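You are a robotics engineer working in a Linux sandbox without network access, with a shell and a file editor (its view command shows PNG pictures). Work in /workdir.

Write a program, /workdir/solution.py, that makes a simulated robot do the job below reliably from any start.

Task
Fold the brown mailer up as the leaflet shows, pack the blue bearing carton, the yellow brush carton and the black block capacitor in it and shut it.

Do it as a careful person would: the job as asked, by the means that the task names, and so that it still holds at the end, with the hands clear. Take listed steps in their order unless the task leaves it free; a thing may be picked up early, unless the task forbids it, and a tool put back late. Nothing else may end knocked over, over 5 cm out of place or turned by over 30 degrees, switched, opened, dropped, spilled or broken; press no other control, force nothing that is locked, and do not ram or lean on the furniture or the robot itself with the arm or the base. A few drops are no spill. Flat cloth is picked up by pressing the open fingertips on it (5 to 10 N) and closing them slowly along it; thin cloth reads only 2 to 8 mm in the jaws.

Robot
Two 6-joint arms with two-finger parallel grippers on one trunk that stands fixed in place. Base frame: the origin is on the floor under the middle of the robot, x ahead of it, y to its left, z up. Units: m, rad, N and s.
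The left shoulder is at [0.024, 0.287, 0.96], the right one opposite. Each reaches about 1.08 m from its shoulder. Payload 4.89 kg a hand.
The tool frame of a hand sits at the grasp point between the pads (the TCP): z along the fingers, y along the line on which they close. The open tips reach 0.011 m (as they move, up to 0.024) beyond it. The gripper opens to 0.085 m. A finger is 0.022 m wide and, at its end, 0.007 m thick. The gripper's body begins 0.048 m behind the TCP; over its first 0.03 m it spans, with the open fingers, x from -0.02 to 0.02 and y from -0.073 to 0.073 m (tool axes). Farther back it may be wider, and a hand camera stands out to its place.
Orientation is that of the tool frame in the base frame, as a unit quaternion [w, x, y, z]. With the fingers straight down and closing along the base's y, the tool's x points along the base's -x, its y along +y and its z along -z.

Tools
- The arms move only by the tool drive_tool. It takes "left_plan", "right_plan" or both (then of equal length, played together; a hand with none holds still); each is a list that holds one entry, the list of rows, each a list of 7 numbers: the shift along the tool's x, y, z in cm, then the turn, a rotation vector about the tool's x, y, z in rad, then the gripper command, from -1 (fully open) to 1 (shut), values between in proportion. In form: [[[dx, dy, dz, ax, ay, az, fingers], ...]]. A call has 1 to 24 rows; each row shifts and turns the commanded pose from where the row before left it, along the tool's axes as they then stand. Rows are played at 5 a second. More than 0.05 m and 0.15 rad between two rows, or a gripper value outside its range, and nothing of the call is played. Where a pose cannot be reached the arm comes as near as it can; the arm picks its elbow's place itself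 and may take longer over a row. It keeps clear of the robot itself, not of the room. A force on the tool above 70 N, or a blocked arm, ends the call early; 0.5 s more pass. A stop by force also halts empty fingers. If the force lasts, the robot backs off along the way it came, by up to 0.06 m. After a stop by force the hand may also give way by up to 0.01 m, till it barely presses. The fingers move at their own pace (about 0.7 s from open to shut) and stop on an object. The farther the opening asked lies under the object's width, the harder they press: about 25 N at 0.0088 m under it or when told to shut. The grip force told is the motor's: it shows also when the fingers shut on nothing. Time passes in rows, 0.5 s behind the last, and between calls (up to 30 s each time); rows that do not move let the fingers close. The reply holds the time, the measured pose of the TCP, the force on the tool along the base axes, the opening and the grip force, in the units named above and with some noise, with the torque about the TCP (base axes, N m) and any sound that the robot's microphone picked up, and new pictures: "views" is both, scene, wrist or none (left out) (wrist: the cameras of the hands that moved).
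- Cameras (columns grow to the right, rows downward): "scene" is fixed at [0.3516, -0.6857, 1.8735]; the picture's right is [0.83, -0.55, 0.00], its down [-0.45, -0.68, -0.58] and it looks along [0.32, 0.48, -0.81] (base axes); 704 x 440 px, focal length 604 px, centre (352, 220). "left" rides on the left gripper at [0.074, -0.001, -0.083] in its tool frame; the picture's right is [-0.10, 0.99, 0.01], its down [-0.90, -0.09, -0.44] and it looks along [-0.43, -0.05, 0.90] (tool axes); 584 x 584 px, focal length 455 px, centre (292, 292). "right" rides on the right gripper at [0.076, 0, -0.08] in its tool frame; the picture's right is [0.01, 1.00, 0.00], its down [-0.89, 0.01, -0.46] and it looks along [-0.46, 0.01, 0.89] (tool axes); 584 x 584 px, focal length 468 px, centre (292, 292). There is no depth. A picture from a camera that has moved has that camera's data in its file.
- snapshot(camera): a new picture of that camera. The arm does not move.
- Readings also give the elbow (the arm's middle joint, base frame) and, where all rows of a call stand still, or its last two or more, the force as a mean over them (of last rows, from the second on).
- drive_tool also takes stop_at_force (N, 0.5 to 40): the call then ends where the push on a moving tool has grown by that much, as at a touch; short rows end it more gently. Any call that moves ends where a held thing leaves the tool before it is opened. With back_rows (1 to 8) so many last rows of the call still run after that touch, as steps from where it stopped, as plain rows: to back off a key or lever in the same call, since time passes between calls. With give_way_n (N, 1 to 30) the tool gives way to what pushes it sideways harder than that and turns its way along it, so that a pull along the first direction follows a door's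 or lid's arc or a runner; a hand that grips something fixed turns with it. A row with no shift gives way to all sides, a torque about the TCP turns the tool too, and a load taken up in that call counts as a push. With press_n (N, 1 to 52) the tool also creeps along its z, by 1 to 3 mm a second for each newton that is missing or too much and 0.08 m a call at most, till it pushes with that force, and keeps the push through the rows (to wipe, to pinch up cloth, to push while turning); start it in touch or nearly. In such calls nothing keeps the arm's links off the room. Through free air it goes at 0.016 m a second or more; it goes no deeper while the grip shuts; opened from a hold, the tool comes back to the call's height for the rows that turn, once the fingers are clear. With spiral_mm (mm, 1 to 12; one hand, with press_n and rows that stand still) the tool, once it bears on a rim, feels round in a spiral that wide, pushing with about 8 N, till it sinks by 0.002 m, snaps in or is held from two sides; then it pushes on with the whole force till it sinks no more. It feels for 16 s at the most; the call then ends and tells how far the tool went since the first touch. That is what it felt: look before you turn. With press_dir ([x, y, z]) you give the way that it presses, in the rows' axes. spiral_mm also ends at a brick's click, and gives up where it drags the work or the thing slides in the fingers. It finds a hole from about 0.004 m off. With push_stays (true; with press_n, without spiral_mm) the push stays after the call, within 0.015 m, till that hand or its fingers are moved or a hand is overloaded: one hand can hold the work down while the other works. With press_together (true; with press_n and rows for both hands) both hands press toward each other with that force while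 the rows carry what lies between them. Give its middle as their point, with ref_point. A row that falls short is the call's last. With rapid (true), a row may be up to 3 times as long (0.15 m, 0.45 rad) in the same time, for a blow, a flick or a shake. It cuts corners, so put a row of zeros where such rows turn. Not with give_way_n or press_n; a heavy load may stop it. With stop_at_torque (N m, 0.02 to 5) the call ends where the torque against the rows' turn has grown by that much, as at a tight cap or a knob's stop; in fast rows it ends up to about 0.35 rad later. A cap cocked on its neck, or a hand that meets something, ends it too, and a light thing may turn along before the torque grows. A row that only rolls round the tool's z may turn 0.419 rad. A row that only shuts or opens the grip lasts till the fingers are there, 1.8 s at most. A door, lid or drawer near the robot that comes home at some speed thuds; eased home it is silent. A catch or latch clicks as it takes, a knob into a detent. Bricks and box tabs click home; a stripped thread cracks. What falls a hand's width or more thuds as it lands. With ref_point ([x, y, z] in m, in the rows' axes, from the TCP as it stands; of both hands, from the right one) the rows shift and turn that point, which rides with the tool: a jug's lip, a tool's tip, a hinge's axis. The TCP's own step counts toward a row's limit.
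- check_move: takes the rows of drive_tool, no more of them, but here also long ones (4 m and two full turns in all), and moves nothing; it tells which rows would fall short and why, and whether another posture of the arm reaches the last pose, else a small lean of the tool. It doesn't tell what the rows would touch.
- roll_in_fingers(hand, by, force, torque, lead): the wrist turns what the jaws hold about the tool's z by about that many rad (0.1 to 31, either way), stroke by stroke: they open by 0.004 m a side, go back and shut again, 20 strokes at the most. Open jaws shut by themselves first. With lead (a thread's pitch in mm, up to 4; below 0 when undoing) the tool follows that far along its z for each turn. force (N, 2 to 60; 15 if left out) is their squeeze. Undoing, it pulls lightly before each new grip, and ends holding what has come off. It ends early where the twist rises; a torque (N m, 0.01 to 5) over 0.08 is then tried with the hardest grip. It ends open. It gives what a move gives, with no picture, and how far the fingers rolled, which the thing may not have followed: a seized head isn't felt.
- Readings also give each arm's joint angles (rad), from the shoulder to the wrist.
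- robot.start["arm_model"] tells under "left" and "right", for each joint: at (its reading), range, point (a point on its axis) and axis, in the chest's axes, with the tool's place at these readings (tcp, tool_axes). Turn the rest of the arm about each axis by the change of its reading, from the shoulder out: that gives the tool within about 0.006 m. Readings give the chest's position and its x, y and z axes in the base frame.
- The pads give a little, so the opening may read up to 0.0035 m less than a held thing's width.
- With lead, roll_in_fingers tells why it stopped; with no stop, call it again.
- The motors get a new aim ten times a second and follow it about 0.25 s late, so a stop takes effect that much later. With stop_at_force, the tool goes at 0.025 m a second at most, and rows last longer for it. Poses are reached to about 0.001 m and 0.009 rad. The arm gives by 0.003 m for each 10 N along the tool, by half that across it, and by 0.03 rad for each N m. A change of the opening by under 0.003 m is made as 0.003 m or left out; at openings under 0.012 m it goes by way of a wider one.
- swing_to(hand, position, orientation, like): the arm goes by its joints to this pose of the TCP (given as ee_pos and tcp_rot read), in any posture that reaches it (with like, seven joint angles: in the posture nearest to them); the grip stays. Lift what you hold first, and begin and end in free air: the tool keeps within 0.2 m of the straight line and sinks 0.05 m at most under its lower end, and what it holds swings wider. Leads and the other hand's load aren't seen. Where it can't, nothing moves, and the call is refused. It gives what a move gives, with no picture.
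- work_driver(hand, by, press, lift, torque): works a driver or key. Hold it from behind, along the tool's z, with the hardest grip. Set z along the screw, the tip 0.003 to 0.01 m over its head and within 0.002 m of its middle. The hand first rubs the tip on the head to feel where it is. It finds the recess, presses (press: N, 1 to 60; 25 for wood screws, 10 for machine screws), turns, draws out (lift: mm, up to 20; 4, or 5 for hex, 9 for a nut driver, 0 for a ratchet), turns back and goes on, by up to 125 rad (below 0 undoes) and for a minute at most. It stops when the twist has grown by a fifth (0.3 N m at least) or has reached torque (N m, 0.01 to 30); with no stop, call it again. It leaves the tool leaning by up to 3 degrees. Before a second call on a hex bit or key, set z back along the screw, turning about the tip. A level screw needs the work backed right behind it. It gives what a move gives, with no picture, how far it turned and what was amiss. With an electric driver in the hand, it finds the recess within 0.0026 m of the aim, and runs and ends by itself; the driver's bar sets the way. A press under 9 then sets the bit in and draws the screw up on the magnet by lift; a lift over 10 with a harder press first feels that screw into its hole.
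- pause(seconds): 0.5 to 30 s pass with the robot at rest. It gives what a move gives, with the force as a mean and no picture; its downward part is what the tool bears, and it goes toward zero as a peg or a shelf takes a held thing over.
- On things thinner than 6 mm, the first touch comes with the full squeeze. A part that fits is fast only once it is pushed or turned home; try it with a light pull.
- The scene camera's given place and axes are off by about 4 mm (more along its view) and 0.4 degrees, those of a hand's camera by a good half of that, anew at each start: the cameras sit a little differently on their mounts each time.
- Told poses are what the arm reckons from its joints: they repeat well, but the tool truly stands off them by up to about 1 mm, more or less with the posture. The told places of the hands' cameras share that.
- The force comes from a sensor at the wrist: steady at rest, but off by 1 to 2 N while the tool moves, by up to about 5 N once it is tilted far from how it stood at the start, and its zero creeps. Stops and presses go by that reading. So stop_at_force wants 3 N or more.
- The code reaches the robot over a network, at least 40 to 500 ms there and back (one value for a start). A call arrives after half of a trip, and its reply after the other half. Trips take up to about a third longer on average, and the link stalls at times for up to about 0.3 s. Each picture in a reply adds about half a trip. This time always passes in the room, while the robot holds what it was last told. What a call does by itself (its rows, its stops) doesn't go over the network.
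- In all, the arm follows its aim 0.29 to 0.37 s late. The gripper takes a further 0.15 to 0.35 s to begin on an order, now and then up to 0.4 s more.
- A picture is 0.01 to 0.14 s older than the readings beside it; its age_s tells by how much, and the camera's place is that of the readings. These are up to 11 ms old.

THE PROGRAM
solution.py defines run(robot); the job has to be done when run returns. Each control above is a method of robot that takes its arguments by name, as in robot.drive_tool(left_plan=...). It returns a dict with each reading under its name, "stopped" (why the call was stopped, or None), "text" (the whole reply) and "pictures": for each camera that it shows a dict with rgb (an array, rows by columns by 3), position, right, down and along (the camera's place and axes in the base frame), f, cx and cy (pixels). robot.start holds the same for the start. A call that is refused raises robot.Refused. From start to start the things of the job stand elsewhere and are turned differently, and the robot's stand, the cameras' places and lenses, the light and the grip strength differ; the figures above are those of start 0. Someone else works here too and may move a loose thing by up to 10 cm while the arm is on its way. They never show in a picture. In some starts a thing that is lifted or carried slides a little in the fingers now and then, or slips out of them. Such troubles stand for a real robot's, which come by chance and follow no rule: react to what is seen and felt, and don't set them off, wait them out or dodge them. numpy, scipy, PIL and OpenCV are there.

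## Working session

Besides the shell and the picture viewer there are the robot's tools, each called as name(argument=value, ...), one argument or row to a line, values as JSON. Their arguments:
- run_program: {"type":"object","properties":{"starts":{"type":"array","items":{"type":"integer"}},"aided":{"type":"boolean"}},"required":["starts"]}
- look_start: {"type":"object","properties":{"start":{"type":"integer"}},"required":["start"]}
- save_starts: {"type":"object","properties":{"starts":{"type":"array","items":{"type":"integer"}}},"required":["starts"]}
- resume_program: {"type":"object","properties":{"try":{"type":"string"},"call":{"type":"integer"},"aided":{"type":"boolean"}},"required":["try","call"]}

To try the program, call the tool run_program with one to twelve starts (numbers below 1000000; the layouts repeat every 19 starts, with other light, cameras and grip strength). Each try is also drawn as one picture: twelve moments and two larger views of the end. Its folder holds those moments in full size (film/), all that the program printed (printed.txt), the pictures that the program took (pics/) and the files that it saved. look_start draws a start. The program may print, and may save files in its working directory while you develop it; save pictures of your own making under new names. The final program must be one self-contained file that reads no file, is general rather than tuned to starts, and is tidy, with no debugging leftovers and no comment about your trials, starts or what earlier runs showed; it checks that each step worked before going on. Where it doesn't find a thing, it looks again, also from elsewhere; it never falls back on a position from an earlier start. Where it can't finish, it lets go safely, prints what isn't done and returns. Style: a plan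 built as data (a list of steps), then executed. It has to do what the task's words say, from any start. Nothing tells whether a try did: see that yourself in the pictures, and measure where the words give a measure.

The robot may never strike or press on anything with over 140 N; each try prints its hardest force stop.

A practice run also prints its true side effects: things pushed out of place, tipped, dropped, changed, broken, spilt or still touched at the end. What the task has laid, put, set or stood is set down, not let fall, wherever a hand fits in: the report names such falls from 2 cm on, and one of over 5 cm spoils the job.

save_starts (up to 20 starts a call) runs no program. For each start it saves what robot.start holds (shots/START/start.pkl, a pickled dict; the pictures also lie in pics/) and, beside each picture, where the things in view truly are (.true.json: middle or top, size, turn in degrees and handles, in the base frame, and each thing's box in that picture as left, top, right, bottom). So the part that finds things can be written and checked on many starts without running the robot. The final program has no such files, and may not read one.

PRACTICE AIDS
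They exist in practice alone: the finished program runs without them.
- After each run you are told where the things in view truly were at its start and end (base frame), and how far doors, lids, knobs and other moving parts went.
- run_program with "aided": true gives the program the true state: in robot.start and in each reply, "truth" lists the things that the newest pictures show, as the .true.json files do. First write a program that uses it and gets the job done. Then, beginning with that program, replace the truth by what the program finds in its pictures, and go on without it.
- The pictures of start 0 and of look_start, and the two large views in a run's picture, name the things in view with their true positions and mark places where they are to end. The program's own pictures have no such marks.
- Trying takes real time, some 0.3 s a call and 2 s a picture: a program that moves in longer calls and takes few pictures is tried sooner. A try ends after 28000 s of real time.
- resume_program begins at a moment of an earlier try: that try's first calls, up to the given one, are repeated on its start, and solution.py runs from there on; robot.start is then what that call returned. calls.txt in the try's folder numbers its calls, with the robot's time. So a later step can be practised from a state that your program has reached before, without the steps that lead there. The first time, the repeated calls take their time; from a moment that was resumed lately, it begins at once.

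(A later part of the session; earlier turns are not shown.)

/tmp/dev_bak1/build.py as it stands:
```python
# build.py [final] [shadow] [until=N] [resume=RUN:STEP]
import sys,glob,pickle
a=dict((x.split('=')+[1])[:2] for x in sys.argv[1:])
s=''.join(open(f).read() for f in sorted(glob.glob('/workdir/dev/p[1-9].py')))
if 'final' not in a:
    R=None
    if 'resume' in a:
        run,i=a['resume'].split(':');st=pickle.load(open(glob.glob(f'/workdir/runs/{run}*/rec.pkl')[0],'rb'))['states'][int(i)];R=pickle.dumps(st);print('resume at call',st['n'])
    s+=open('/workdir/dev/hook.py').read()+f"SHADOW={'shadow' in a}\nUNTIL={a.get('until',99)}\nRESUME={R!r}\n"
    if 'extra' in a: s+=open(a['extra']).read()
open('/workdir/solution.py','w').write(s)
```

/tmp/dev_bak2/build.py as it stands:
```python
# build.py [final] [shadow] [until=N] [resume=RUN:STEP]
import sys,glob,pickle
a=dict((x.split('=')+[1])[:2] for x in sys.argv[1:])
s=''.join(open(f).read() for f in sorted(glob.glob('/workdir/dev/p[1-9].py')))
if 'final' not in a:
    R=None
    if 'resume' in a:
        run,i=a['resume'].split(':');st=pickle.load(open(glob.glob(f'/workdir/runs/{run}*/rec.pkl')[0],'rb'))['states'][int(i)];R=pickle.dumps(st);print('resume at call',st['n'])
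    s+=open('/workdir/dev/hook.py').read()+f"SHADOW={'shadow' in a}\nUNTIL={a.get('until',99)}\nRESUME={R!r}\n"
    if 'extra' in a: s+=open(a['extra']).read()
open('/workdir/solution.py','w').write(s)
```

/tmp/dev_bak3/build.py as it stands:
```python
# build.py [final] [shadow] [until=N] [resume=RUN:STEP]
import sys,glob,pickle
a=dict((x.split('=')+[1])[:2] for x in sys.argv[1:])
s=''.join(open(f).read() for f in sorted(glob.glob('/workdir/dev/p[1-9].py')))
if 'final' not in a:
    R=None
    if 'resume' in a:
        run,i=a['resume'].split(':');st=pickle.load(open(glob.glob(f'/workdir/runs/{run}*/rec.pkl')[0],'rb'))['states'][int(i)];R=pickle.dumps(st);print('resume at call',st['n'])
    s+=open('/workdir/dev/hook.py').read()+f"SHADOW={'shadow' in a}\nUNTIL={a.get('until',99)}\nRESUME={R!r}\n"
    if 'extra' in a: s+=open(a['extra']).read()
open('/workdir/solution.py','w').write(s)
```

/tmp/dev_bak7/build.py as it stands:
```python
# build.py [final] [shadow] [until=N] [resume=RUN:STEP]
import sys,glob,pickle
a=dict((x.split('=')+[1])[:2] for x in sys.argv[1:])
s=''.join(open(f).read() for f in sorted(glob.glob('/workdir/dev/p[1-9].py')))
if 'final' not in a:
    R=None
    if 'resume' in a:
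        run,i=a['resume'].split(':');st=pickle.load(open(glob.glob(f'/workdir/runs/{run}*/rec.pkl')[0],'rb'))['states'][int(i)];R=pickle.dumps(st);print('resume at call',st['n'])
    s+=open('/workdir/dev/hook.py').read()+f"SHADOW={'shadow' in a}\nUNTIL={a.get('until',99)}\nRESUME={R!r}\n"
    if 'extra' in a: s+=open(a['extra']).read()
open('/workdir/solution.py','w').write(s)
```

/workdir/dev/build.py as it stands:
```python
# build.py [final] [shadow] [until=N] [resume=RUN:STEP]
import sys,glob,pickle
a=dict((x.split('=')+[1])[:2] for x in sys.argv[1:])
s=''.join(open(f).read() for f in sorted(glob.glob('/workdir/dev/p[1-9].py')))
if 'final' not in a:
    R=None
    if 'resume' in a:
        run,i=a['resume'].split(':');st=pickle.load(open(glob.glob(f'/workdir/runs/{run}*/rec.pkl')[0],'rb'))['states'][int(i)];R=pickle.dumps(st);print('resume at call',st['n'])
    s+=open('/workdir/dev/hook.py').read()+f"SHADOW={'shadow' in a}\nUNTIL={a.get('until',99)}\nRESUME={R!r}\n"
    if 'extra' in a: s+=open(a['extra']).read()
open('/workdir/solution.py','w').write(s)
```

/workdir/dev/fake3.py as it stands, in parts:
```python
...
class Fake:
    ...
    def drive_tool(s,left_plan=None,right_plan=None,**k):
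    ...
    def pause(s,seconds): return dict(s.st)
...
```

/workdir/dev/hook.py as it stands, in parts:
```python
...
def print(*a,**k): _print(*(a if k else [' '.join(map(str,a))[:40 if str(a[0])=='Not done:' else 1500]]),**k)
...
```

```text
truly, at the end (base frame, m): brown mailer right wall top middle [0.696, -0.227, 0.799], turned to 94.6 degrees (shut 90.0, open 0.0); brown mailer left wall top middle [0.713, -0.037, 0.799], turned to 94.2 degrees (shut 90.0, open 0.0); brown mailer right lid wing middle [0.7, -0.219, 0.773], turned to 89.8 degrees (shut 90.0, open 0.0); brown mailer left lid wing middle [0.715, -0.045, 0.773], turned to 90.0 degrees (shut 90.0, open 0.0); brown mailer right outer wall middle [0.695, -0.23, 0.764], turned to 89.6 degrees (shut 90.0, open 0.0); brown mailer right inner wall middle [0.696, -0.223, 0.765], turned to 84.8 degrees (shut 90.0, open 0.0); brown mailer right front ear middle [0.672, -0.224, 0.763], turned to 89.3 degrees (shut 90.0, open 0.0); brown mailer left outer wall middle [0.713, -0.034, 0.764], turned to 89.6 degrees (shut 90.0, open 0.0); brown mailer left inner wall middle [0.712, -0.041, 0.765], turned to 85.2 degrees (shut 90.0, open 0.0); brown mailer left front ear middle [0.689, -0.035, 0.763], turned to 89.6 degrees (shut 90.0, open 0.0); brown mailer lid middle [0.704, -0.132, 0.798], turned to 91.1 degrees (shut 90.0, open 0.0); brown mailer tuck flap middle [0.665, -0.128, 0.765], turned to 88.6 degrees (shut 90.0, open 0.0); brown mailer front wall middle [0.662, -0.128, 0.764], turned to 89.3 degrees (shut 90.0, open 0.0); brown mailer back wall middle [0.745, -0.135, 0.764], turned to 91.1 degrees (shut 90.0, open 0.0); order board middle [0.81, -0.378, 0.732], turned -92.0 degrees
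truly, parts that move: brown mailer right inner wall turns from 90 (shut) to 0 (open) degrees: -0 at the start, -0.1 to 99.1 on the way, 84.8 at the end; brown mailer right wall top turns from 90 (shut) to 0 (open) degrees: -0 at the start, -0 to 99.8 on the way, 94.6 at the end; brown mailer left front ear turns from 90 (shut) to 0 (open) degrees: -0 at the start, -0 to 156 on the way, 89.6 at the end; brown mailer front wall turns from 90 (shut) to 0 (open) degrees: -0 at the start, -0 to 115.7 on the way, 89.3 at the end; brown mailer right outer wall turns from 90 (shut) to 0 (open) degrees: -0 at the start, -0 to 90.4 on the way, 89.6 at the end; brown mailer right back ear turns from 90 (shut) to 0 (open) degrees: 0 at the start, 0 to 133.2 on the way, 89.3 at the end; brown mailer left outer wall turns from 90 (shut) to 0 (open) degrees: -0 at the start, -0 to 90.4 on the way, 89.6 at the end; brown mailer right front ear turns from 90 (shut) to 0 (open) degrees: -0 at the start, -0 to 158.3 on the way, 89.3 at the end
The mailer is folded, packed and shut.

start 8034: the program ran to its end; ended at 749 s after 352 calls; force stops 0; side effects: none; picture: runs/079_start8034/film.png
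truly, at the start (base frame, m): brown mailer middle [0.767, 0.062, 0.73], turned -116.0 degrees; blue bearing carton middle [0.815, -0.211, 0.745], turned 146.0 degrees; brown mailer inside top [0.77, 0.061, 0.731], turned -116.0 degrees; yellow brush carton middle [0.9, -0.241, 0.745], turned -76.0 degrees; black block capacitor middle [0.973, -0.232, 0.745], turned 102.0 degrees; brown mailer right inner wall middle [0.675, -0.128, 0.73], turned to -0.0 degrees (shut 90.0, open 0.0); brown mailer front wall middle [0.698, 0.096, 0.73], turned to -0.0 degrees (shut 90.0, open 0.0); brown mailer right wall top middle [0.692, -0.093, 0.73], turned to -0.0 degrees (shut 90.0, open 0.0); brown mailer right front ear middle [0.65, -0.007, 0.73], turned to -0.0 degrees (shut 90.0, open 0.0); brown mailer left front ear middle [0.748, 0.197, 0.73], turned to -0.0 degrees (shut 90.0, open 0.0); brown mailer right outer wall middle [0.709, -0.058, 0.73], turned to -0.0 degrees (shut 90.0, open 0.0); brown mailer right back ear middle [0.786, -0.072, 0.73], turned to 0.0 degrees (shut 90.0, open 0.0); brown mailer left outer wall middle [0.825, 0.183, 0.73], turned to -0.0 degrees (shut 90.0, open 0.0); order board middle [0.892, -0.233, 0.733], turned -99.0 degrees; brown mailer left wall top middle [0.842, 0.218, 0.73], turned to -0.0 degrees (shut 90.0, open 0.0); brown mailer right lid wing middle [0.854, -0.104, 0.73], turned to 0.0 degrees (shut 90.0, open 0.0)
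truly, at the end (base frame, m): brown mailer right wall top middle [0.728, -0.08, 0.8], turned to 94.1 degrees (shut 90.0, open 0.0); brown mailer left wall top middle [0.724, 0.111, 0.8], turned to 94.6 degrees (shut 90.0, open 0.0); brown mailer right lid wing middle [0.731, -0.072, 0.774], turned to 89.2 degrees (shut 90.0, open 0.0); brown mailer left lid wing middle [0.727, 0.103, 0.774], turned to 89.4 degrees (shut 90.0, open 0.0); brown mailer right outer wall middle [0.728, -0.083, 0.765], turned to 89.6 degrees (shut 90.0, open 0.0); brown mailer left outer wall middle [0.724, 0.114, 0.765], turned to 89.6 degrees (shut 90.0, open 0.0); brown mailer right front ear middle [0.704, -0.08, 0.764], turned to 89.3 degrees (shut 90.0, open 0.0); brown mailer right inner wall middle [0.728, -0.076, 0.766], turned to 85.4 degrees (shut 90.0, open 0.0); brown mailer left front ear middle [0.7, 0.11, 0.764], turned to 89.3 degrees (shut 90.0, open 0.0); brown mailer left inner wall middle [0.724, 0.107, 0.766], turned to 84.8 degrees (shut 90.0, open 0.0); brown mailer lid middle [0.726, 0.015, 0.799], turned to 91.2 degrees (shut 90.0, open 0.0); brown mailer tuck flap middle [0.687, 0.015, 0.766], turned to 88.5 degrees (shut 90.0, open 0.0); brown mailer front wall middle [0.684, 0.014, 0.765], turned to 89.3 degrees (shut 90.0, open 0.0); brown mailer back wall middle [0.767, 0.016, 0.765], turned to 91.1 degrees (shut 90.0, open 0.0); order board middle [0.892, -0.233, 0.733], turned -99.0 degrees
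truly, parts that move: brown mailer right inner wall turns from 90 (shut) to 0 (open) degrees: -0 at the start, -0 to 109.8 on the way, 85.4 at the end; brown mailer front wall turns from 90 (shut) to 0 (open) degrees: -0 at the start, -0 to 116.6 on the way, 89.3 at the end; brown mailer right wall top turns from 90 (shut) to 0 (open) degrees: -0 at the start, -0 to 99.7 on the way, 94.1 at the end; brown mailer right front ear turns from 90 (shut) to 0 (open) degrees: -0 at the start, -0 to 158.6 on the way, 89.3 at the end; brown mailer left front ear turns from 90 (shut) to 0 (open) degrees: -0 at the start, -0 to 158.7 on the way, 89.3 at the end; brown mailer right outer wall turns from 90 (shut) to 0 (open) degrees: -0 at the start, -0 to 90.4 on the way, 89.6 at the end; brown mailer right back ear turns from 90 (shut) to 0 (open) degrees: 0 at the start, 0 to 129.1 on the way, 89.3 at the end; brown mailer left outer wall turns from 90 (shut) to 0 (open) degrees: -0 at the start, -0 to 90.4 on the way, 89.6 at the end
The mailer is folded, packed and shut.

start 8035: the program ran to its end; ended at 689 s after 354 calls; force stops 0; side effects: none; picture: runs/079_start8035/film.png
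truly, at the start (base frame, m): brown mailer middle [0.778, 0.073, 0.729], turned -85.0 degrees; blue bearing carton middle [0.744, -0.267, 0.744], turned -4.0 degrees; brown mailer inside top [0.782, 0.073, 0.731], turned -85.0 degrees; yellow brush carton middle [0.827, -0.276, 0.744], turned 42.0 degrees; black block capacitor middle [0.934, -0.226, 0.745], turned 57.0 degrees; brown mailer left front ear middle [0.694, 0.179, 0.729], turned to -0.0 degrees (shut 90.0, open 0.0); brown mailer left wall top middle [0.764, 0.245, 0.729], turned to -0.0 degrees (shut 90.0, open 0.0); brown mailer left outer wall middle [0.767, 0.206, 0.729], turned to -0.0 degrees (shut 90.0, open 0.0); brown mailer left inner wall middle [0.761, 0.283, 0.729], turned to -0.0 degrees (shut 90.0, open 0.0); brown mailer front wall middle [0.701, 0.067, 0.729], turned to -0.0 degrees (shut 90.0, open 0.0); brown mailer left back ear middle [0.844, 0.191, 0.729], turned to 0.0 degrees (shut 90.0, open 0.0); brown mailer back wall middle [0.855, 0.079, 0.729], turned to -0.0 degrees (shut 90.0, open 0.0); brown mailer right front ear middle [0.712, -0.046, 0.729], turned to -0.0 degrees (shut 90.0, open 0.0); order board middle [0.837, -0.259, 0.732], turned -77.0 degrees; brown mailer right inner wall middle [0.794, -0.137, 0.729], turned to -0.0 degrees (shut 90.0, open 0.0); brown mailer left lid wing middle [0.919, 0.196, 0.729], turned to 0.0 degrees (shut 90.0, open 0.0)
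truly, at the end (base frame, m): brown mailer left wall top middle [0.719, 0.077, 0.8], turned to 92.9 degrees (shut 90.0, open 0.0); brown mailer right wall top middle [0.719, -0.113, 0.8], turned to 92.3 degrees (shut 90.0, open 0.0); brown mailer left lid wing middle [0.722, 0.069, 0.774], turned to 89.7 degrees (shut 90.0, open 0.0); brown mailer right lid wing middle [0.722, -0.105, 0.774], turned to 89.8 degrees (shut 90.0, open 0.0); brown mailer right outer wall middle [0.719, -0.117, 0.765], turned to 89.6 degrees (shut 90.0, open 0.0); brown mailer left outer wall middle [0.719, 0.08, 0.765], turned to 89.6 degrees (shut 90.0, open 0.0); brown mailer right inner wall middle [0.719, -0.11, 0.766], turned to 87.1 degrees (shut 90.0, open 0.0); brown mailer left inner wall middle [0.719, 0.073, 0.765], turned to 86.5 degrees (shut 90.0, open 0.0); brown mailer right front ear middle [0.695, -0.113, 0.763], turned to 89.3 degrees (shut 90.0, open 0.0); brown mailer left front ear middle [0.695, 0.077, 0.763], turned to 89.3 degrees (shut 90.0, open 0.0); brown mailer lid middle [0.719, -0.018, 0.799], turned to 91.1 degrees (shut 90.0, open 0.0); brown mailer tuck flap middle [0.68, -0.018, 0.765], turned to 88.5 degrees (shut 90.0, open 0.0); brown mailer front wall middle [0.677, -0.018, 0.765], turned to 89.3 degrees (shut 90.0, open 0.0); brown mailer back wall middle [0.76, -0.018, 0.765], turned to 91.1 degrees (shut 90.0, open 0.0); order board middle [0.837, -0.259, 0.732], turned -77.0 degrees
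truly, parts that move: brown mailer left front ear turns from 90 (shut) to 0 (open) degrees: -0 at the start, -0 to 160.1 on the way, 89.3 at the end; brown mailer left wall top turns from 90 (shut) to 0 (open) degrees: -0 at the start, -0 to 100 on the way, 92.9 at the end; brown mailer left outer wall turns from 90 (shut) to 0 (open) degrees: -0 at the start, -0.3 to 90.4 on the way, 89.6 at the end; brown mailer left inner wall turns from 90 (shut) to 0 (open) degrees: -0 at the start, -0 to 109.5 on the way, 86.5 at the end; brown mailer front wall turns from 90 (shut) to 0 (open) degrees: -0 at the start, -0 to 115.6 on the way, 89.3 at the end; brown mailer left back ear turns from 90 (shut) to 0 (open) degrees: 0 at the start, 0 to 128.4 on the way, 89.3 at the end; brown mailer back wall turns from 90 (shut) to 0 (open) degrees: -0 at the start, -0 to 119.3 on the way, 91.1 at the end; brown mailer right front ear turns from 90 (shut) to 0 (open) degrees: -0 at the start, -0 to 158.1 on the way, 89.3 at the end
The mailer is folded, packed and shut.

start 8036: the program ran to its end; ended at 838 s after 354 calls; force stops 0; side effects: none; picture: runs/079_start8036/film.png
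truly, at the start (base frame, m): brown mailer middle [0.703, -0.012, 0.723], turned -92.0 degrees; blue bearing carton middle [0.658, -0.334, 0.738], turned -78.0 degrees; brown mailer inside top [0.707, -0.012, 0.724], turned -92.0 degrees; yellow brush carton middle [0.749, -0.313, 0.739], turned 95.0 degrees; black block capacitor middle [0.841, -0.274, 0.739], turned -54.0 degrees; brown mailer left front ear middle [0.632, 0.104, 0.723], turned to -0.0 degrees (shut 90.0, open 0.0); brown mailer front wall middle [0.626, -0.009, 0.723], turned to -0.0 degrees (shut 90.0, open 0.0); brown mailer left outer wall middle [0.708, 0.122, 0.723], turned to -0.0 degrees (shut 90.0, open 0.0); brown mailer left wall top middle [0.71, 0.161, 0.723], turned to -0.0 degrees (shut 90.0, open 0.0); brown mailer left back ear middle [0.782, 0.098, 0.723], turned to 0.0 degrees (shut 90.0, open 0.0); brown mailer left inner wall middle [0.711, 0.199, 0.723], turned to -0.0 degrees (shut 90.0, open 0.0); brown mailer back wall middle [0.78, -0.014, 0.723], turned to -0.0 degrees (shut 90.0, open 0.0); brown mailer right front ear middle [0.624, -0.121, 0.723], turned to -0.0 degrees (shut 90.0, open 0.0); brown mailer left lid wing middle [0.858, 0.095, 0.723], turned to 0.0 degrees (shut 90.0, open 0.0); brown mailer right outer wall middle [0.698, -0.145, 0.723], turned to -0.0 degrees (shut 90.0, open 0.0); brown mailer lid middle [0.855, -0.017, 0.723], turned to -0.0 degrees (shut 90.0, open 0.0)
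truly, at the end (base frame, m): brown mailer middle [0.674, -0.065, 0.723], turned -91.0 degrees; brown mailer right wall top middle [0.672, -0.16, 0.794], turned to 94.2 degrees (shut 90.0, open 0.0); brown mailer left wall top middle [0.676, 0.03, 0.794], turned to 93.6 degrees (shut 90.0, open 0.0); brown mailer right lid wing middle [0.675, -0.152, 0.768], turned to 91.1 degrees (shut 90.0, open 0.0); brown mailer left lid wing middle [0.679, 0.022, 0.768], turned to 90.1 degrees (shut 90.0, open 0.0); brown mailer right outer wall middle [0.672, -0.163, 0.759], turned to 89.6 degrees (shut 90.0, open 0.0); brown mailer left outer wall middle [0.676, 0.034, 0.759], turned to 89.6 degrees (shut 90.0, open 0.0); brown mailer right inner wall middle [0.672, -0.156, 0.759], turned to 85.2 degrees (shut 90.0, open 0.0); brown mailer right front ear middle [0.648, -0.16, 0.757], turned to 89.3 degrees (shut 90.0, open 0.0); brown mailer left inner wall middle [0.676, 0.026, 0.759], turned to 85.8 degrees (shut 90.0, open 0.0); brown mailer left front ear middle [0.652, 0.031, 0.757], turned to 89.3 degrees (shut 90.0, open 0.0); brown mailer lid middle [0.674, -0.065, 0.793], turned to 90.1 degrees (shut 90.0, open 0.0); brown mailer tuck flap middle [0.635, -0.064, 0.76], turned to 89.6 degrees (shut 90.0, open 0.0); brown mailer front wall middle [0.632, -0.064, 0.758], turned to 89.3 degrees (shut 90.0, open 0.0); brown mailer back wall middle [0.715, -0.066, 0.758], turned to 91.0 degrees (shut 90.0, open 0.0); order board middle [0.762, -0.315, 0.726], turned -77.0 degrees
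truly, parts that move: brown mailer left front ear turns from 90 (shut) to 0 (open) degrees: -0 at the start, -0 to 152.1 on the way, 89.3 at the end; brown mailer front wall turns from 90 (shut) to 0 (open) degrees: -0 at the start, -0 to 114 on the way, 89.3 at the end; brown mailer left outer wall turns from 90 (shut) to 0 (open) degrees: -0 at the start, -0.1 to 90.4 on the way, 89.6 at the end; brown mailer left wall top turns from 90 (shut) to 0 (open) degrees: -0 at the start, -0 to 100 on the way, 93.6 at the end; brown mailer left back ear turns from 90 (shut) to 0 (open) degrees: 0 at the start, 0 to 128.4 on the way, 89.3 at the end; brown mailer left inner wall turns from 90 (shut) to 0 (open) degrees: -0 at the start, -0 to 109.4 on the way, 85.8 at the end; brown mailer back wall turns from 90 (shut) to 0 (open) degrees: -0 at the start, -0 to 120.2 on the way, 91 at the end; brown mailer right front ear turns from 90 (shut) to 0 (open) degrees: -0 at the start, -0 to 152.8 on the way, 89.3 at the end
The mailer is folded, packed and shut.

start 8040: the program ran to its end; ended at 910 s after 447 calls; force stops 0; side effects: none; picture: runs/079_start8040/film.png
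truly, at the start (base frame, m): brown mailer middle [0.705, 0.18, 0.726], turned -73.0 degrees; blue bearing carton middle [0.687, -0.148, 0.741], turned 148.0 degrees; brown mailer inside top [0.709, 0.181, 0.727], turned -73.0 degrees; yellow brush carton middle [0.778, -0.133, 0.742], turned 162.0 degrees; black block capacitor middle [0.871, -0.127, 0.742], turned 0.0 degrees; brown mailer left outer wall middle [0.665, 0.308, 0.726], turned to -0.0 degrees (shut 90.0, open 0.0); brown mailer left front ear middle [0.6, 0.266, 0.726], turned to -0.0 degrees (shut 90.0, open 0.0); brown mailer left back ear middle [0.743, 0.31, 0.726], turned to 0.0 degrees (shut 90.0, open 0.0); brown mailer left wall top middle [0.654, 0.345, 0.726], turned to -0.0 degrees (shut 90.0, open 0.0); brown mailer front wall middle [0.632, 0.157, 0.726], turned to -0.0 degrees (shut 90.0, open 0.0); brown mailer back wall middle [0.779, 0.203, 0.726], turned to -0.0 degrees (shut 90.0, open 0.0); brown mailer left inner wall middle [0.643, 0.381, 0.726], turned to -0.0 degrees (shut 90.0, open 0.0); brown mailer left lid wing middle [0.816, 0.332, 0.726], turned to 0.0 degrees (shut 90.0, open 0.0); brown mailer lid middle [0.851, 0.225, 0.726], turned to -0.0 degrees (shut 90.0, open 0.0); brown mailer right front ear middle [0.667, 0.05, 0.726], turned to -0.0 degrees (shut 90.0, open 0.0); brown mailer right back ear middle [0.81, 0.095, 0.726], turned to 0.0 degrees (shut 90.0, open 0.0)
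truly, at the end (base frame, m): brown mailer middle [0.668, 0.083, 0.726], turned -84.0 degrees; brown mailer right wall top middle [0.678, -0.012, 0.796], turned to 94.3 degrees (shut 90.0, open 0.0); brown mailer left wall top middle [0.658, 0.178, 0.796], turned to 94.0 degrees (shut 90.0, open 0.0); brown mailer right lid wing middle [0.68, -0.003, 0.77], turned to 90.8 degrees (shut 90.0, open 0.0); brown mailer left lid wing middle [0.662, 0.17, 0.77], turned to 89.4 degrees (shut 90.0, open 0.0); brown mailer right outer wall middle [0.678, -0.015, 0.761], turned to 89.6 degrees (shut 90.0, open 0.0); brown mailer left outer wall middle [0.657, 0.181, 0.761], turned to 89.6 degrees (shut 90.0, open 0.0); brown mailer right inner wall middle [0.677, -0.008, 0.761], turned to 85.1 degrees (shut 90.0, open 0.0); brown mailer right front ear middle [0.654, -0.014, 0.759], turned to 89.3 degrees (shut 90.0, open 0.0); brown mailer left inner wall middle [0.658, 0.174, 0.762], turned to 85.4 degrees (shut 90.0, open 0.0); brown mailer left front ear middle [0.634, 0.175, 0.759], turned to 89.7 degrees (shut 90.0, open 0.0); brown mailer lid middle [0.668, 0.083, 0.795], turned to 90.9 degrees (shut 90.0, open 0.0); brown mailer tuck flap middle [0.629, 0.079, 0.762], turned to 88.8 degrees (shut 90.0, open 0.0); brown mailer front wall middle [0.626, 0.079, 0.761], turned to 89.3 degrees (shut 90.0, open 0.0); brown mailer back wall middle [0.708, 0.087, 0.761], turned to 91.0 degrees (shut 90.0, open 0.0); order board middle [0.786, -0.145, 0.729], turned -86.0 degrees
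truly, parts that move: brown mailer left outer wall turns from 90 (shut) to 0 (open) degrees: -0 at the start, -0.7 to 90.4 on the way, 89.6 at the end; brown mailer left front ear turns from 90 (shut) to 0 (open) degrees: -0 at the start, -0 to 158.6 on the way, 89.7 at the end; brown mailer left back ear turns from 90 (shut) to 0 (open) degrees: 0 at the start, 0 to 127 on the way, 89.3 at the end; brown mailer left wall top turns from 90 (shut) to 0 (open) degrees: -0 at the start, -0 to 99.7 on the way, 94 at the end; brown mailer front wall turns from 90 (shut) to 0 (open) degrees: -0 at the start, -0 to 116.2 on the way, 89.3 at the end; brown mailer back wall turns from 90 (shut) to 0 (open) degrees: -0 at the start, -0 to 118.9 on the way, 91 at the end; brown mailer left inner wall turns from 90 (shut) to 0 (open) degrees: -0 at the start, -0 to 99 on the way, 85.4 at the end; brown mailer left lid wing turns from 90 (shut) to 0 (open) degrees: 0 at the start, 0 to 155.2 on the way, 89.4 at the end
The mailer is folded, packed and shut.

start 8046: the program ran to its end; ended at 147 s after 68 calls; force stops 0; side effects: none; picture: runs/079_start8046/film.png
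truly, at the start (base frame, m): brown mailer middle [0.753, 0.157, 0.74], turned -95.0 degrees; blue bearing carton middle [0.787, -0.146, 0.755], turned -163.0 degrees; brown mailer inside top [0.757, 0.156, 0.741], turned -95.0 degrees; yellow brush carton middle [0.866, -0.109, 0.754], turned -5.0 degrees; black block capacitor middle [0.965, -0.091, 0.754], turned -59.0 degrees; brown mailer left front ear middle [0.687, 0.276, 0.74], turned to -0.0 degrees (shut 90.0, open 0.0); brown mailer front wall middle [0.676, 0.163, 0.74], turned to -0.0 degrees (shut 90.0, open 0.0); brown mailer left outer wall middle [0.764, 0.29, 0.74], turned to -0.0 degrees (shut 90.0, open 0.0); brown mailer left wall top middle [0.767, 0.329, 0.74], turned to -0.0 degrees (shut 90.0, open 0.0); brown mailer left inner wall middle [0.77, 0.367, 0.74], turned to -0.0 degrees (shut 90.0, open 0.0); brown mailer right front ear middle [0.668, 0.051, 0.74], turned to -0.0 degrees (shut 90.0, open 0.0); brown mailer left back ear middle [0.837, 0.263, 0.74], turned to 0.0 degrees (shut 90.0, open 0.0); brown mailer back wall middle [0.829, 0.15, 0.74], turned to -0.0 degrees (shut 90.0, open 0.0); brown mailer right outer wall middle [0.741, 0.023, 0.74], turned to -0.0 degrees (shut 90.0, open 0.0); brown mailer right wall top middle [0.738, -0.015, 0.74], turned to -0.0 degrees (shut 90.0, open 0.0); brown mailer right back ear middle [0.818, 0.038, 0.74], turned to 0.0 degrees (shut 90.0, open 0.0)
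truly, at the end (base frame, m): brown mailer middle [0.691, 0.184, 0.74], turned -86.0 degrees; blue bearing carton middle [0.787, -0.146, 0.755], turned -163.0 degrees; brown mailer inside top [0.695, 0.184, 0.741], turned -86.0 degrees; yellow brush carton middle [0.866, -0.109, 0.754], turned -5.0 degrees; black block capacitor middle [0.965, -0.091, 0.754], turned -59.0 degrees; brown mailer back wall middle [0.768, 0.189, 0.74], turned to -0.0 degrees (shut 90.0, open 0.0); brown mailer left front ear middle [0.608, 0.291, 0.74], turned to 0.0 degrees (shut 90.0, open 0.0); brown mailer front wall middle [0.614, 0.178, 0.74], turned to 0.2 degrees (shut 90.0, open 0.0); brown mailer right back ear middle [0.774, 0.076, 0.74], turned to 0.0 degrees (shut 90.0, open 0.0); brown mailer lid middle [0.843, 0.195, 0.74], turned to 0.0 degrees (shut 90.0, open 0.0); brown mailer right outer wall middle [0.7, 0.05, 0.74], turned to 0.5 degrees (shut 90.0, open 0.0); brown mailer left back ear middle [0.757, 0.302, 0.74], turned to 0.0 degrees (shut 90.0, open 0.0); brown mailer right front ear middle [0.624, 0.066, 0.74], turned to 0.0 degrees (shut 90.0, open 0.0); brown mailer left outer wall middle [0.681, 0.317, 0.74], turned to 0.5 degrees (shut 90.0, open 0.0); brown mailer right lid wing middle [0.849, 0.083, 0.74], turned to 0.0 degrees (shut 90.0, open 0.0); brown mailer right wall top middle [0.703, 0.011, 0.74], turned to -0.0 degrees (shut 90.0, open 0.0)
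truly, parts that move: brown mailer left front ear turns from 90 (shut) to 0 (open) degrees: -0 at the start, -0 to -0 on the way, 0 at the end; brown mailer front wall turns from 90 (shut) to 0 (open) degrees: -0 at the start, -0 to 14 on the way, 0.2 at the end; brown mailer left outer wall turns from 90 (shut) to 0 (open) degrees: -0 at the start, -0 to 0.7 on the way, 0.5 at the end; brown mailer left wall top turns from 90 (shut) to 0 (open) degrees: -0 at the start, -0.1 to 0.2 on the way, 0.1 at the end; brown mailer left inner wall turns from 90 (shut) to 0 (open) degrees: -0 at the start, -0 to 0.1 on the way, 0.1 at the end; brown mailer right front ear turns from 90 (shut) to 0 (open) degrees: -0 at the start, -0 to -0 on the way, 0 at the end; brown mailer left back ear turns from 90 (shut) to 0 (open) degrees: 0 at the start, 0 to 0 on the way, 0 at the end; brown mailer back wall turns from 90 (shut) to 0 (open) degrees: -0 at the start, -0 to 4.2 on the way, -0 at the end
Stopped at "grip the front wall": its check failed.
Not done: grip the front wall; fold up the back wall; fold up the front wall; have the mailer in the right hand; fold in the left back ear; fold in the left front ear; pass the mailer to the left hand; fold in the right back ear; fold in the right front ear; lift the right side flap; roll the right side wall in; make room at the left; pass the mailer to the right hand; lift the left side flap; roll the left side wall in; make room beside the board; let the tray stand by itself; pack the yellow brush carton; pack the black block capacitor; pack the blue bearing carton; take the tray by its front wall; bring the tray between the hands; stand the lid up; fold in the first wing; take the tray in the other hand; fold in the second wing; hold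 the tray by its side wall; bend the tuck flap; crease the tuck flap; shut the lid; press the lid home; take the hands away

start 8065: the program ran to its end; ended at 1234 s after 428 calls; force stops 0; side effects: none; picture: runs/079_start8065/film.png
truly, at the start (base frame, m): brown mailer middle [0.753, 0.157, 0.74], turned -95.0 degrees; blue bearing carton middle [0.787, -0.146, 0.755], turned -163.0 degrees; brown mailer inside top [0.757, 0.156, 0.741], turned -95.0 degrees; yellow brush carton middle [0.866, -0.109, 0.754], turned -5.0 degrees; black block capacitor middle [0.965, -0.091, 0.754], turned -59.0 degrees; brown mailer left front ear middle [0.687, 0.276, 0.74], turned to -0.0 degrees (shut 90.0, open 0.0); brown mailer front wall middle [0.676, 0.163, 0.74], turned to -0.0 degrees (shut 90.0, open 0.0); brown mailer left outer wall middle [0.764, 0.29, 0.74], turned to -0.0 degrees (shut 90.0, open 0.0); brown mailer left wall top middle [0.767, 0.329, 0.74], turned to -0.0 degrees (shut 90.0, open 0.0); brown mailer left inner wall middle [0.77, 0.367, 0.74], turned to -0.0 degrees (shut 90.0, open 0.0); brown mailer right front ear middle [0.668, 0.051, 0.74], turned to -0.0 degrees (shut 90.0, open 0.0)
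truly, at the end (base frame, m): brown mailer middle [0.824, 0.272, 0.74], turned -85.0 degrees; brown mailer right wall top middle [0.833, 0.177, 0.811], turned to 90.0 degrees (shut 90.0, open 0.0); brown mailer left wall top middle [0.816, 0.366, 0.811], turned to 85.1 degrees (shut 90.0, open 0.0); brown mailer right lid wing middle [0.835, 0.186, 0.785], turned to 90.9 degrees (shut 90.0, open 0.0); brown mailer left lid wing middle [0.82, 0.359, 0.785], turned to 89.5 degrees (shut 90.0, open 0.0); brown mailer right outer wall middle [0.833, 0.173, 0.776], turned to 89.6 degrees (shut 90.0, open 0.0); brown mailer left outer wall middle [0.816, 0.37, 0.776], turned to 89.6 degrees (shut 90.0, open 0.0); brown mailer right inner wall middle [0.833, 0.18, 0.776], turned to 89.4 degrees (shut 90.0, open 0.0); brown mailer left inner wall middle [0.816, 0.363, 0.777], turned to 94.3 degrees (shut 90.0, open 0.0); brown mailer right front ear middle [0.809, 0.175, 0.774], turned to 89.3 degrees (shut 90.0, open 0.0); brown mailer left front ear middle [0.792, 0.364, 0.774], turned to 89.3 degrees (shut 90.0, open 0.0); brown mailer lid middle [0.825, 0.272, 0.809], turned to 91.0 degrees (shut 90.0, open 0.0); brown mailer tuck flap middle [0.786, 0.268, 0.776], turned to 88.7 degrees (shut 90.0, open 0.0); brown mailer front wall middle [0.783, 0.268, 0.775], turned to 89.3 degrees (shut 90.0, open 0.0); brown mailer back wall middle [0.865, 0.275, 0.775], turned to 91.0 degrees (shut 90.0, open 0.0); order board middle [0.871, -0.127, 0.743], turned -70.0 degrees
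truly, parts that move: brown mailer left front ear turns from 90 (shut) to 0 (open) degrees: -0 at the start, -0 to 156.9 on the way, 89.3 at the end; brown mailer front wall turns from 90 (shut) to 0 (open) degrees: -0 at the start, -0 to 115.7 on the way, 89.3 at the end; brown mailer left outer wall turns from 90 (shut) to 0 (open) degrees: -0 at the start, -0.1 to 90.4 on the way, 89.6 at the end; brown mailer left wall top turns from 90 (shut) to 0 (open) degrees: -0 at the start, -0 to 100.2 on the way, 85.1 at the end; brown mailer left inner wall turns from 90 (shut) to 0 (open) degrees: -0 at the start, -0 to 110.2 on the way, 94.3 at the end; brown mailer right front ear turns from 90 (shut) to 0 (open) degrees: -0 at the start, -0 to 152.4 on the way, 89.3 at the end; brown mailer right inner wall turns from 90 (shut) to 0 (open) degrees: -0 at the start, -0 to 109.4 on the way, 89.4 at the end; brown mailer right wall top turns from 90 (shut) to 0 (open) degrees: -0 at the start, -0 to 100 on the way, 90 at the end
The mailer is folded, packed and shut.
```

```bash
cd /workdir; tail -22 runs/079_start8046/calls.txt | awk '{printf "%s:%s:%s ",$1,$2,substr($4,1,2)}'; echo; ls runs/079_start8046/film | tr '\n' ' '; echo; ls runs/079_start8046/pics/*.png | tail -6 | tr '\n' ' '; echo; cat dev/lg.sh; sh dev/lg.sh 075_start5025 4 5 | cut -c1-170 | tail -22
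python3 - <<'EOF'
import glob,cv2,numpy as np
fs=sorted(glob.glob('/workdir/runs/079_start8046/film/*.png'))[-4:]
ims=[cv2.imread(f) for f in fs]
cv2.imwrite('/tmp/a.png',np.vstack([np.hstack(ims[:2]),np.hstack(ims[2:])]))
EOF
```

```text
47:97.0:sn 48:99.3:dr 49:100.2:dr 50:102.2:dr 51:102.3:sn 52:102.4:sn 53:102.6:sn 54:106.5:dr 55:109.0:dr 56:110.5:dr 57:112.5:dr 58:116.0:dr 59:116.0:sn 60:116.2:sn 61:122.8:dr 62:125.3:dr 63:127.0:dr 64:137.2:dr 65:139.5:dr 66:142.4:dr 67:144.6:dr 68:147.3:dr 
00_0s.png 01_8s.png 02_29s.png 03_41s.png 04_64s.png 05_72s.png 06_83s.png 07_97s.png 08_102s.png 09_116s.png 10_137s.png 11_147s.png 
runs/079_start8046/pics/059_left.png runs/079_start8046/pics/064_scene.png runs/079_start8046/pics/065_left.png runs/079_start8046/pics/066_right.png runs/079_start8046/pics/074_scene.png runs/079_start8046/pics/075_left.png 
# lg.sh RUN [from [to]] : brief log, or full log of steps from..to
f=$(ls /workdir/runs/$1*/log.txt | head -1)
if [ -z "$2" ]; then grep -vE "^    \.|joints|\['hardest[^,]*,[^,]*\]" $f | cut -c1-170
else grep -vE "\['hardest[^,]*,[^,]*\]" $f | awk "/^#$2 /,/^#$((${3:-$2}+1)) |^END/" | cut -c1-170; fi
#4 slide the front wall over the edge call 57 t 93.0
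    . 58 L[ 6.6 161.5 91.9] F[-0.2 0.5 0.5] w0.0 g20 R[ 7.9 -15. 91.9] F[-0.7 0.6 1.1] w70.4 g0
  see 059 moved[-0.2  0.2  0.1] n[352, 187, 113] 1s B=0
    . 62 L[ 6.7 160.3 9.8] F[0.3 0.1 0.3] w0.0 g19 R[ 7.2 -15.6 8.5] F[ 0.3 -0.1 0.5] w70.0 g0
    . 63 L[ 6.6 160.7 4.6] F[-2.9 -0.7 12.1] w0.0 g15 R[ 6.8 -13.8 3. ] F[-1.1 0.3 5.8] w71.1 g2
    . 64 L[ 10.2 159.2 4.9] F[ 5.5 -3.1 13.4] w0.0 g15 R[ 6.9 -14.4 3.7] F[-1.2 -0.7 8.7] w72.1 g2
    . 65 L[ 5.8 160.5 18.8] F[-0.5 0.2 -0.3] w0.0 g20 R[ 6.9 -14.3 3.7] F[-1.8 -0.7 9.4] w72.1 g3
    . 66 L[-16.9 146.1 195. ] F[-0.7 -0.2 0.2] w85.3 g0 R[ 7. -14.3 3.7] F[-1.6 -1.2 9.4] w72.1 g2
  see 067 moved[11.4 -9.9 -4.1] n[275, 212] 1s B=0
#5 grip the front wall call 68 t 116.1
    . 69 L[-123.9 150.3 118.7] F[0. 0.8 1.5] w79.9 g0 R[-4. -4.7 3.7] F[-2.3 -0.3 9.9] w72.1 g2
    . 70 L[-117.1 66.1 35.5] F[-0.8 0. 2.1] w79.9 g0 R[-4. -4.7 3.7] F[-2.6 -0.3 9.8] w72.1 g3
    . 71 L[-83.1 65.9 20.2] F[-1.1 0.5 2.4] w79.9 g0 R[-4. -4.7 3.7] F[-2.2 -0.1 9.9] w72.1 g3
    . 72 L[-81.5 65.9 20.5] F[ 2.9 -2.1 1.9] w3.1 g20 R[-3.4 -4.6 4.4] F[-1. 0.3 10.7] w72.4 g4
#6 fold up the back wall call 72 t 134.2
```

View /tmp/a.png

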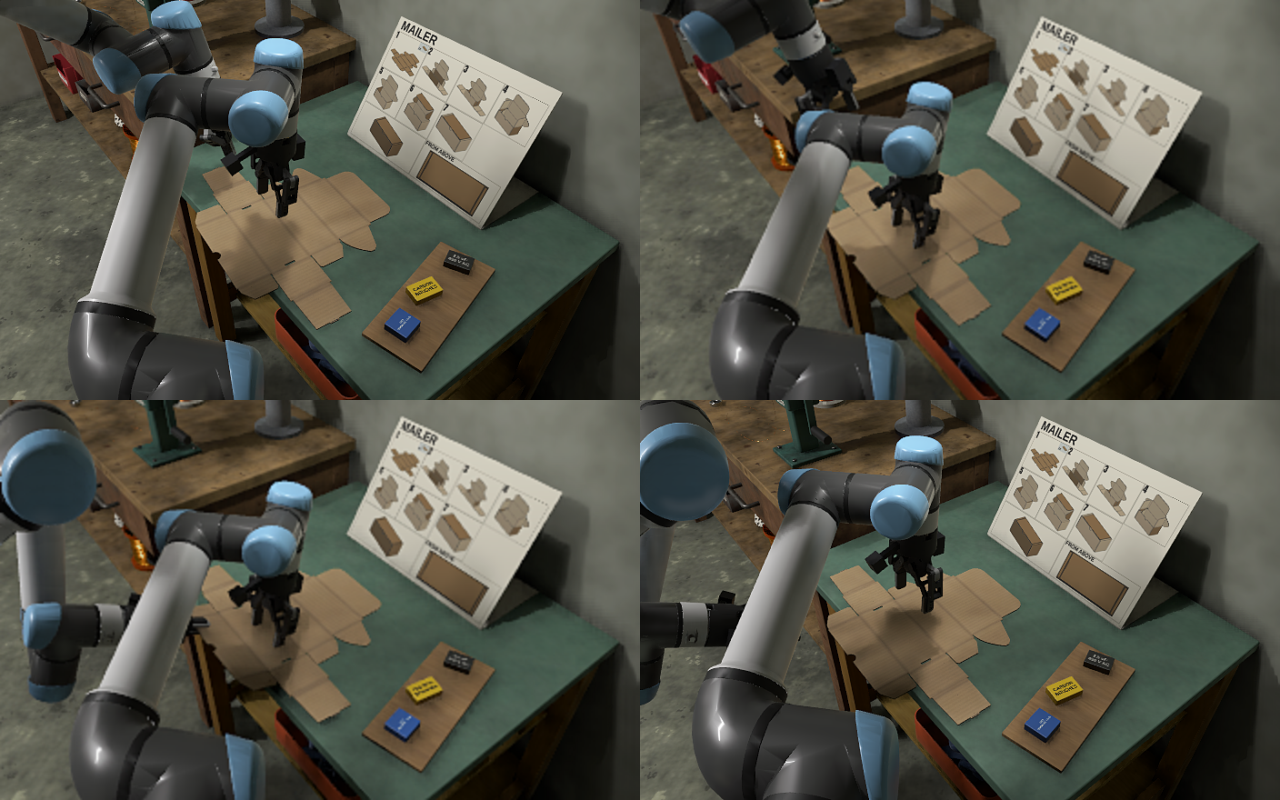

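```bash
cd /workdir && cat > solution.py <<'EOF'
import numpy as np
def run(robot):
    s=robot.start
    print(s['stopped'], s['text'][:900])
    print(np.degrees(s['left_joint angles']).round(1))
    for _ in range(2):
        s=robot.pause(seconds=1)
        print([s['left_'+k] for k in ('ee_pos','width','grasp_force','contact_force','moment')])
EOF
```

```text
(no output)
```

resume_program(
  try="079_start8046",
  call=64,
)

```text
start 8046: the program ran to its end; ended at 140 s after 2 calls; force stops 0; side effects: mailer is still touched; mailer front is still touched; picture: runs/080_start8046/film.png
truly, at the start (base frame, m): brown mailer middle [0.753, 0.157, 0.74], turned -95.0 degrees; blue bearing carton middle [0.787, -0.146, 0.755], turned -163.0 degrees; brown mailer inside top [0.757, 0.156, 0.741], turned -95.0 degrees; yellow brush carton middle [0.866, -0.109, 0.754], turned -5.0 degrees; black block capacitor middle [0.965, -0.091, 0.754], turned -59.0 degrees; brown mailer left front ear middle [0.687, 0.276, 0.74], turned to -0.0 degrees (shut 90.0, open 0.0); brown mailer front wall middle [0.676, 0.163, 0.74], turned to -0.0 degrees (shut 90.0, open 0.0); brown mailer left outer wall middle [0.764, 0.29, 0.74], turned to -0.0 degrees (shut 90.0, open 0.0); brown mailer left wall top middle [0.767, 0.329, 0.74], turned to -0.0 degrees (shut 90.0, open 0.0); brown mailer left inner wall middle [0.77, 0.367, 0.74], turned to -0.0 degrees (shut 90.0, open 0.0); brown mailer right front ear middle [0.668, 0.051, 0.74], turned to -0.0 degrees (shut 90.0, open 0.0); brown mailer left back ear middle [0.837, 0.263, 0.74], turned to 0.0 degrees (shut 90.0, open 0.0); brown mailer back wall middle [0.829, 0.15, 0.74], turned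 to -0.0 degrees (shut 90.0, open 0.0); brown mailer right outer wall middle [0.741, 0.023, 0.74], turned to -0.0 degrees (shut 90.0, open 0.0); brown mailer right wall top middle [0.738, -0.015, 0.74], turned to -0.0 degrees (shut 90.0, open 0.0); brown mailer right back ear middle [0.818, 0.038, 0.74], turned to 0.0 degrees (shut 90.0, open 0.0)
truly, at the end (base frame, m): brown mailer middle [0.691, 0.183, 0.743], turned -86.0 degrees; blue bearing carton middle [0.787, -0.146, 0.755], turned -163.0 degrees; brown mailer inside top [0.695, 0.184, 0.744], turned -86.0 degrees; yellow brush carton middle [0.866, -0.109, 0.754], turned -5.0 degrees; black block capacitor middle [0.965, -0.091, 0.754], turned -59.0 degrees; brown mailer left front ear middle [0.61, 0.291, 0.756], turned to 0.0 degrees (shut 90.0, open 0.0); brown mailer back wall middle [0.768, 0.189, 0.74], turned to 4.2 degrees (shut 90.0, open 0.0); brown mailer front wall middle [0.616, 0.178, 0.757], turned to 14.0 degrees (shut 90.0, open 0.0); brown mailer right back ear middle [0.774, 0.076, 0.74], turned to 0.0 degrees (shut 90.0, open 0.0); brown mailer right outer wall middle [0.701, 0.05, 0.743], turned to 0.8 degrees (shut 90.0, open 0.0); brown mailer left outer wall middle [0.682, 0.317, 0.743], turned to 0.7 degrees (shut 90.0, open 0.0); brown mailer right front ear middle [0.626, 0.066, 0.756], turned to 0.0 degrees (shut 90.0, open 0.0); brown mailer left back ear middle [0.758, 0.301, 0.74], turned to 0.0 degrees (shut 90.0, open 0.0); brown mailer lid middle [0.843, 0.194, 0.74], turned to -0.0 degrees (shut 90.0, open 0.0); brown mailer left wall top middle [0.679, 0.356, 0.744], turned to 0.1 degrees (shut 90.0, open 0.0); brown mailer right wall top middle [0.703, 0.011, 0.744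], turned to -0.0 degrees (shut 90.0, open 0.0)
truly, parts that move: brown mailer left front ear turns from 90 (shut) to 0 (open) degrees: -0 at the start, -0 to -0 on the way, 0 at the end; brown mailer front wall turns from 90 (shut) to 0 (open) degrees: -0 at the start, -0 to 14 on the way, 14 at the end; brown mailer left outer wall turns from 90 (shut) to 0 (open) degrees: -0 at the start, -0 to 0.7 on the way, 0.7 at the end; brown mailer left wall top turns from 90 (shut) to 0 (open) degrees: -0 at the start, -0.1 to 0.2 on the way, 0.1 at the end; brown mailer left inner wall turns from 90 (shut) to 0 (open) degrees: -0 at the start, -0 to 0.1 on the way, 0.1 at the end; brown mailer right front ear turns from 90 (shut) to 0 (open) degrees: -0 at the start, -0 to -0 on the way, 0 at the end; brown mailer left back ear turns from 90 (shut) to 0 (open) degrees: 0 at the start, 0 to 0 on the way, 0 at the end; brown mailer back wall turns from 90 (shut) to 0 (open) degrees: -0 at the start, -0 to 4.2 on the way, 4.2 at the end
None time: 137.2
left_ee_pos: [0.5825, 0.2457, 0.7674]
left_tcp_rot: [0.41, 0.6, 0.588, 0.355]
left_contact_force: [0.6, -0.1, 0.9]
left_moment: [-0.03, -0.06, -0.12]
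left_width: 0.0055
left_grasp_force: 3.0
left_joint angles: [0.073, 1.098, 0.0, 2.318, 4.561, 1.564, -1.513]
left_elbow: [0.4369, 0.385, 1.1539]
right_ee_pos: [0.7013, 0.1715, 0.7601]
right_tcp_rot: [-0.121, -0.05, 0.991, -0.007]
right_contact_force: [2.2, -2.6, 13.9]
right_moment: [-0.1, -0.11, -0.16]
right_width: 0.0719
right_grasp_force: 5.1
right_joint angles: [-2.288, -1.597, 0.0, 0.188, 1.915, -1.735, 0.737]
right_elbow: [0.345, -0.104, 0.9491]
left joints allow a turn about the tool's z of: [1.396, -4.538]
right joints allow a turn about the tool's z of: [2.269, -3.665]
chest position: [-0.0001, 0.0001, 0.96]
chest axes: [[1.0, 0.0, 0.0002], [0.0, 1.0, 0.0001], [-0.0002, -0.0001, 1.0]]
[  4.2  62.9   0.  132.8 261.3  89.6 -86.7]
[[0.5825, 0.2457, 0.7674], 0.0055, 3.1, [0.9, -0.1, 0.8], [-0.05, -0.06, -0.13]]
[[0.5825, 0.2457, 0.7674], 0.0055, 3.5, [0.3, -0.3, 1.2], [-0.02, -0.03, -0.09]]
```

```bash
cd /workdir && cat > solution.py <<'EOF'
def run(robot):
    for g in (1, 1, .7, 1):
        s=robot.drive_tool(left_plan=[[[0,0,0,0,0,0,g]]])
        print(g,s['time'],s['stopped'],[s['left_'+k] for k in ('ee_pos','width','grasp_force','contact_force')],s['text'].split('chest axes')[1][70:])
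EOF
```

```text
(no output)
```

resume_program(
  try="079_start8046",
  call=64,
)

```text
start 8046: the program ran to its end; ended at 142 s after 4 calls; force stops 0; side effects: mailer is still touched; mailer front is still touched; picture: runs/081_start8046/film.png
truly, at the start (base frame, m): brown mailer middle [0.753, 0.157, 0.74], turned -95.0 degrees; blue bearing carton middle [0.787, -0.146, 0.755], turned -163.0 degrees; brown mailer inside top [0.757, 0.156, 0.741], turned -95.0 degrees; yellow brush carton middle [0.866, -0.109, 0.754], turned -5.0 degrees; black block capacitor middle [0.965, -0.091, 0.754], turned -59.0 degrees; brown mailer left front ear middle [0.687, 0.276, 0.74], turned to -0.0 degrees (shut 90.0, open 0.0); brown mailer front wall middle [0.676, 0.163, 0.74], turned to -0.0 degrees (shut 90.0, open 0.0); brown mailer left outer wall middle [0.764, 0.29, 0.74], turned to -0.0 degrees (shut 90.0, open 0.0); brown mailer left wall top middle [0.767, 0.329, 0.74], turned to -0.0 degrees (shut 90.0, open 0.0); brown mailer left inner wall middle [0.77, 0.367, 0.74], turned to -0.0 degrees (shut 90.0, open 0.0); brown mailer right front ear middle [0.668, 0.051, 0.74], turned to -0.0 degrees (shut 90.0, open 0.0); brown mailer left back ear middle [0.837, 0.263, 0.74], turned to 0.0 degrees (shut 90.0, open 0.0); brown mailer back wall middle [0.829, 0.15, 0.74], turned to -0.0 degrees (shut 90.0, open 0.0); brown mailer right outer wall middle [0.741, 0.023, 0.74], turned to -0.0 degrees (shut 90.0, open 0.0); brown mailer right wall top middle [0.738, -0.015, 0.74], turned to -0.0 degrees (shut 90.0, open 0.0); brown mailer right back ear middle [0.818, 0.038, 0.74], turned to 0.0 degrees (shut 90.0, open 0.0)
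truly, at the end (base frame, m): brown mailer middle [0.691, 0.183, 0.74], turned -86.0 degrees; blue bearing carton middle [0.787, -0.146, 0.755], turned -163.0 degrees; brown mailer inside top [0.695, 0.184, 0.742], turned -86.0 degrees; yellow brush carton middle [0.866, -0.109, 0.754], turned -5.0 degrees; black block capacitor middle [0.965, -0.091, 0.754], turned -59.0 degrees; brown mailer left front ear middle [0.61, 0.291, 0.754], turned to 0.0 degrees (shut 90.0, open 0.0); brown mailer back wall middle [0.768, 0.189, 0.74], turned to 0.8 degrees (shut 90.0, open 0.0); brown mailer front wall middle [0.617, 0.178, 0.755], turned to 22.7 degrees (shut 90.0, open 0.0); brown mailer right back ear middle [0.774, 0.076, 0.74], turned to 0.0 degrees (shut 90.0, open 0.0); brown mailer right outer wall middle [0.7, 0.05, 0.741], turned to 0.7 degrees (shut 90.0, open 0.0); brown mailer left outer wall middle [0.681, 0.317, 0.741], turned to 0.6 degrees (shut 90.0, open 0.0); brown mailer right front ear middle [0.627, 0.066, 0.754], turned to 0.0 degrees (shut 90.0, open 0.0); brown mailer left back ear middle [0.757, 0.301, 0.74], turned to 0.0 degrees (shut 90.0, open 0.0); brown mailer lid middle [0.843, 0.194, 0.74], turned to -0.0 degrees (shut 90.0, open 0.0); brown mailer left wall top middle [0.678, 0.356, 0.741], turned to 0.1 degrees (shut 90.0, open 0.0); brown mailer right wall top middle [0.703, 0.011, 0.741], turned to -0.0 degrees (shut 90.0, open 0.0)
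truly, parts that move: brown mailer left front ear turns from 90 (shut) to 0 (open) degrees: -0 at the start, -0 to -0 on the way, 0 at the end; brown mailer front wall turns from 90 (shut) to 0 (open) degrees: -0 at the start, -0 to 22.7 on the way, 22.7 at the end; brown mailer left outer wall turns from 90 (shut) to 0 (open) degrees: -0 at the start, -0 to 0.9 on the way, 0.6 at the end; brown mailer left wall top turns from 90 (shut) to 0 (open) degrees: -0 at the start, -0 to 0.1 on the way, 0.1 at the end; brown mailer left inner wall turns from 90 (shut) to 0 (open) degrees: -0 at the start, -0 to -0 on the way, -0 at the end; brown mailer right front ear turns from 90 (shut) to 0 (open) degrees: -0 at the start, -0 to -0 on the way, 0 at the end; brown mailer left back ear turns from 90 (shut) to 0 (open) degrees: 0 at the start, 0 to 0 on the way, 0 at the end; brown mailer back wall turns from 90 (shut) to 0 (open) degrees: -0 at the start, -0 to 4.2 on the way, 0.8 at the end
1 138.1 None [[0.5825, 0.2457, 0.7674], 0.0055, 3.1, [0.7, -0.3, 1.1]] 
1 139.0 None [[0.5825, 0.2457, 0.7674], 0.0055, 3.5, [0.8, -0.2, 0.7]] 
0.7 140.3 None [[0.5812, 0.2453, 0.7681], 0.0133, 1.6, [-1.5, -0.3, -2.1]] 
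1 141.7 None [[0.5818, 0.2454, 0.7683], 0.0032, 32.2, [0.5, 1.4, 0.4]]
```

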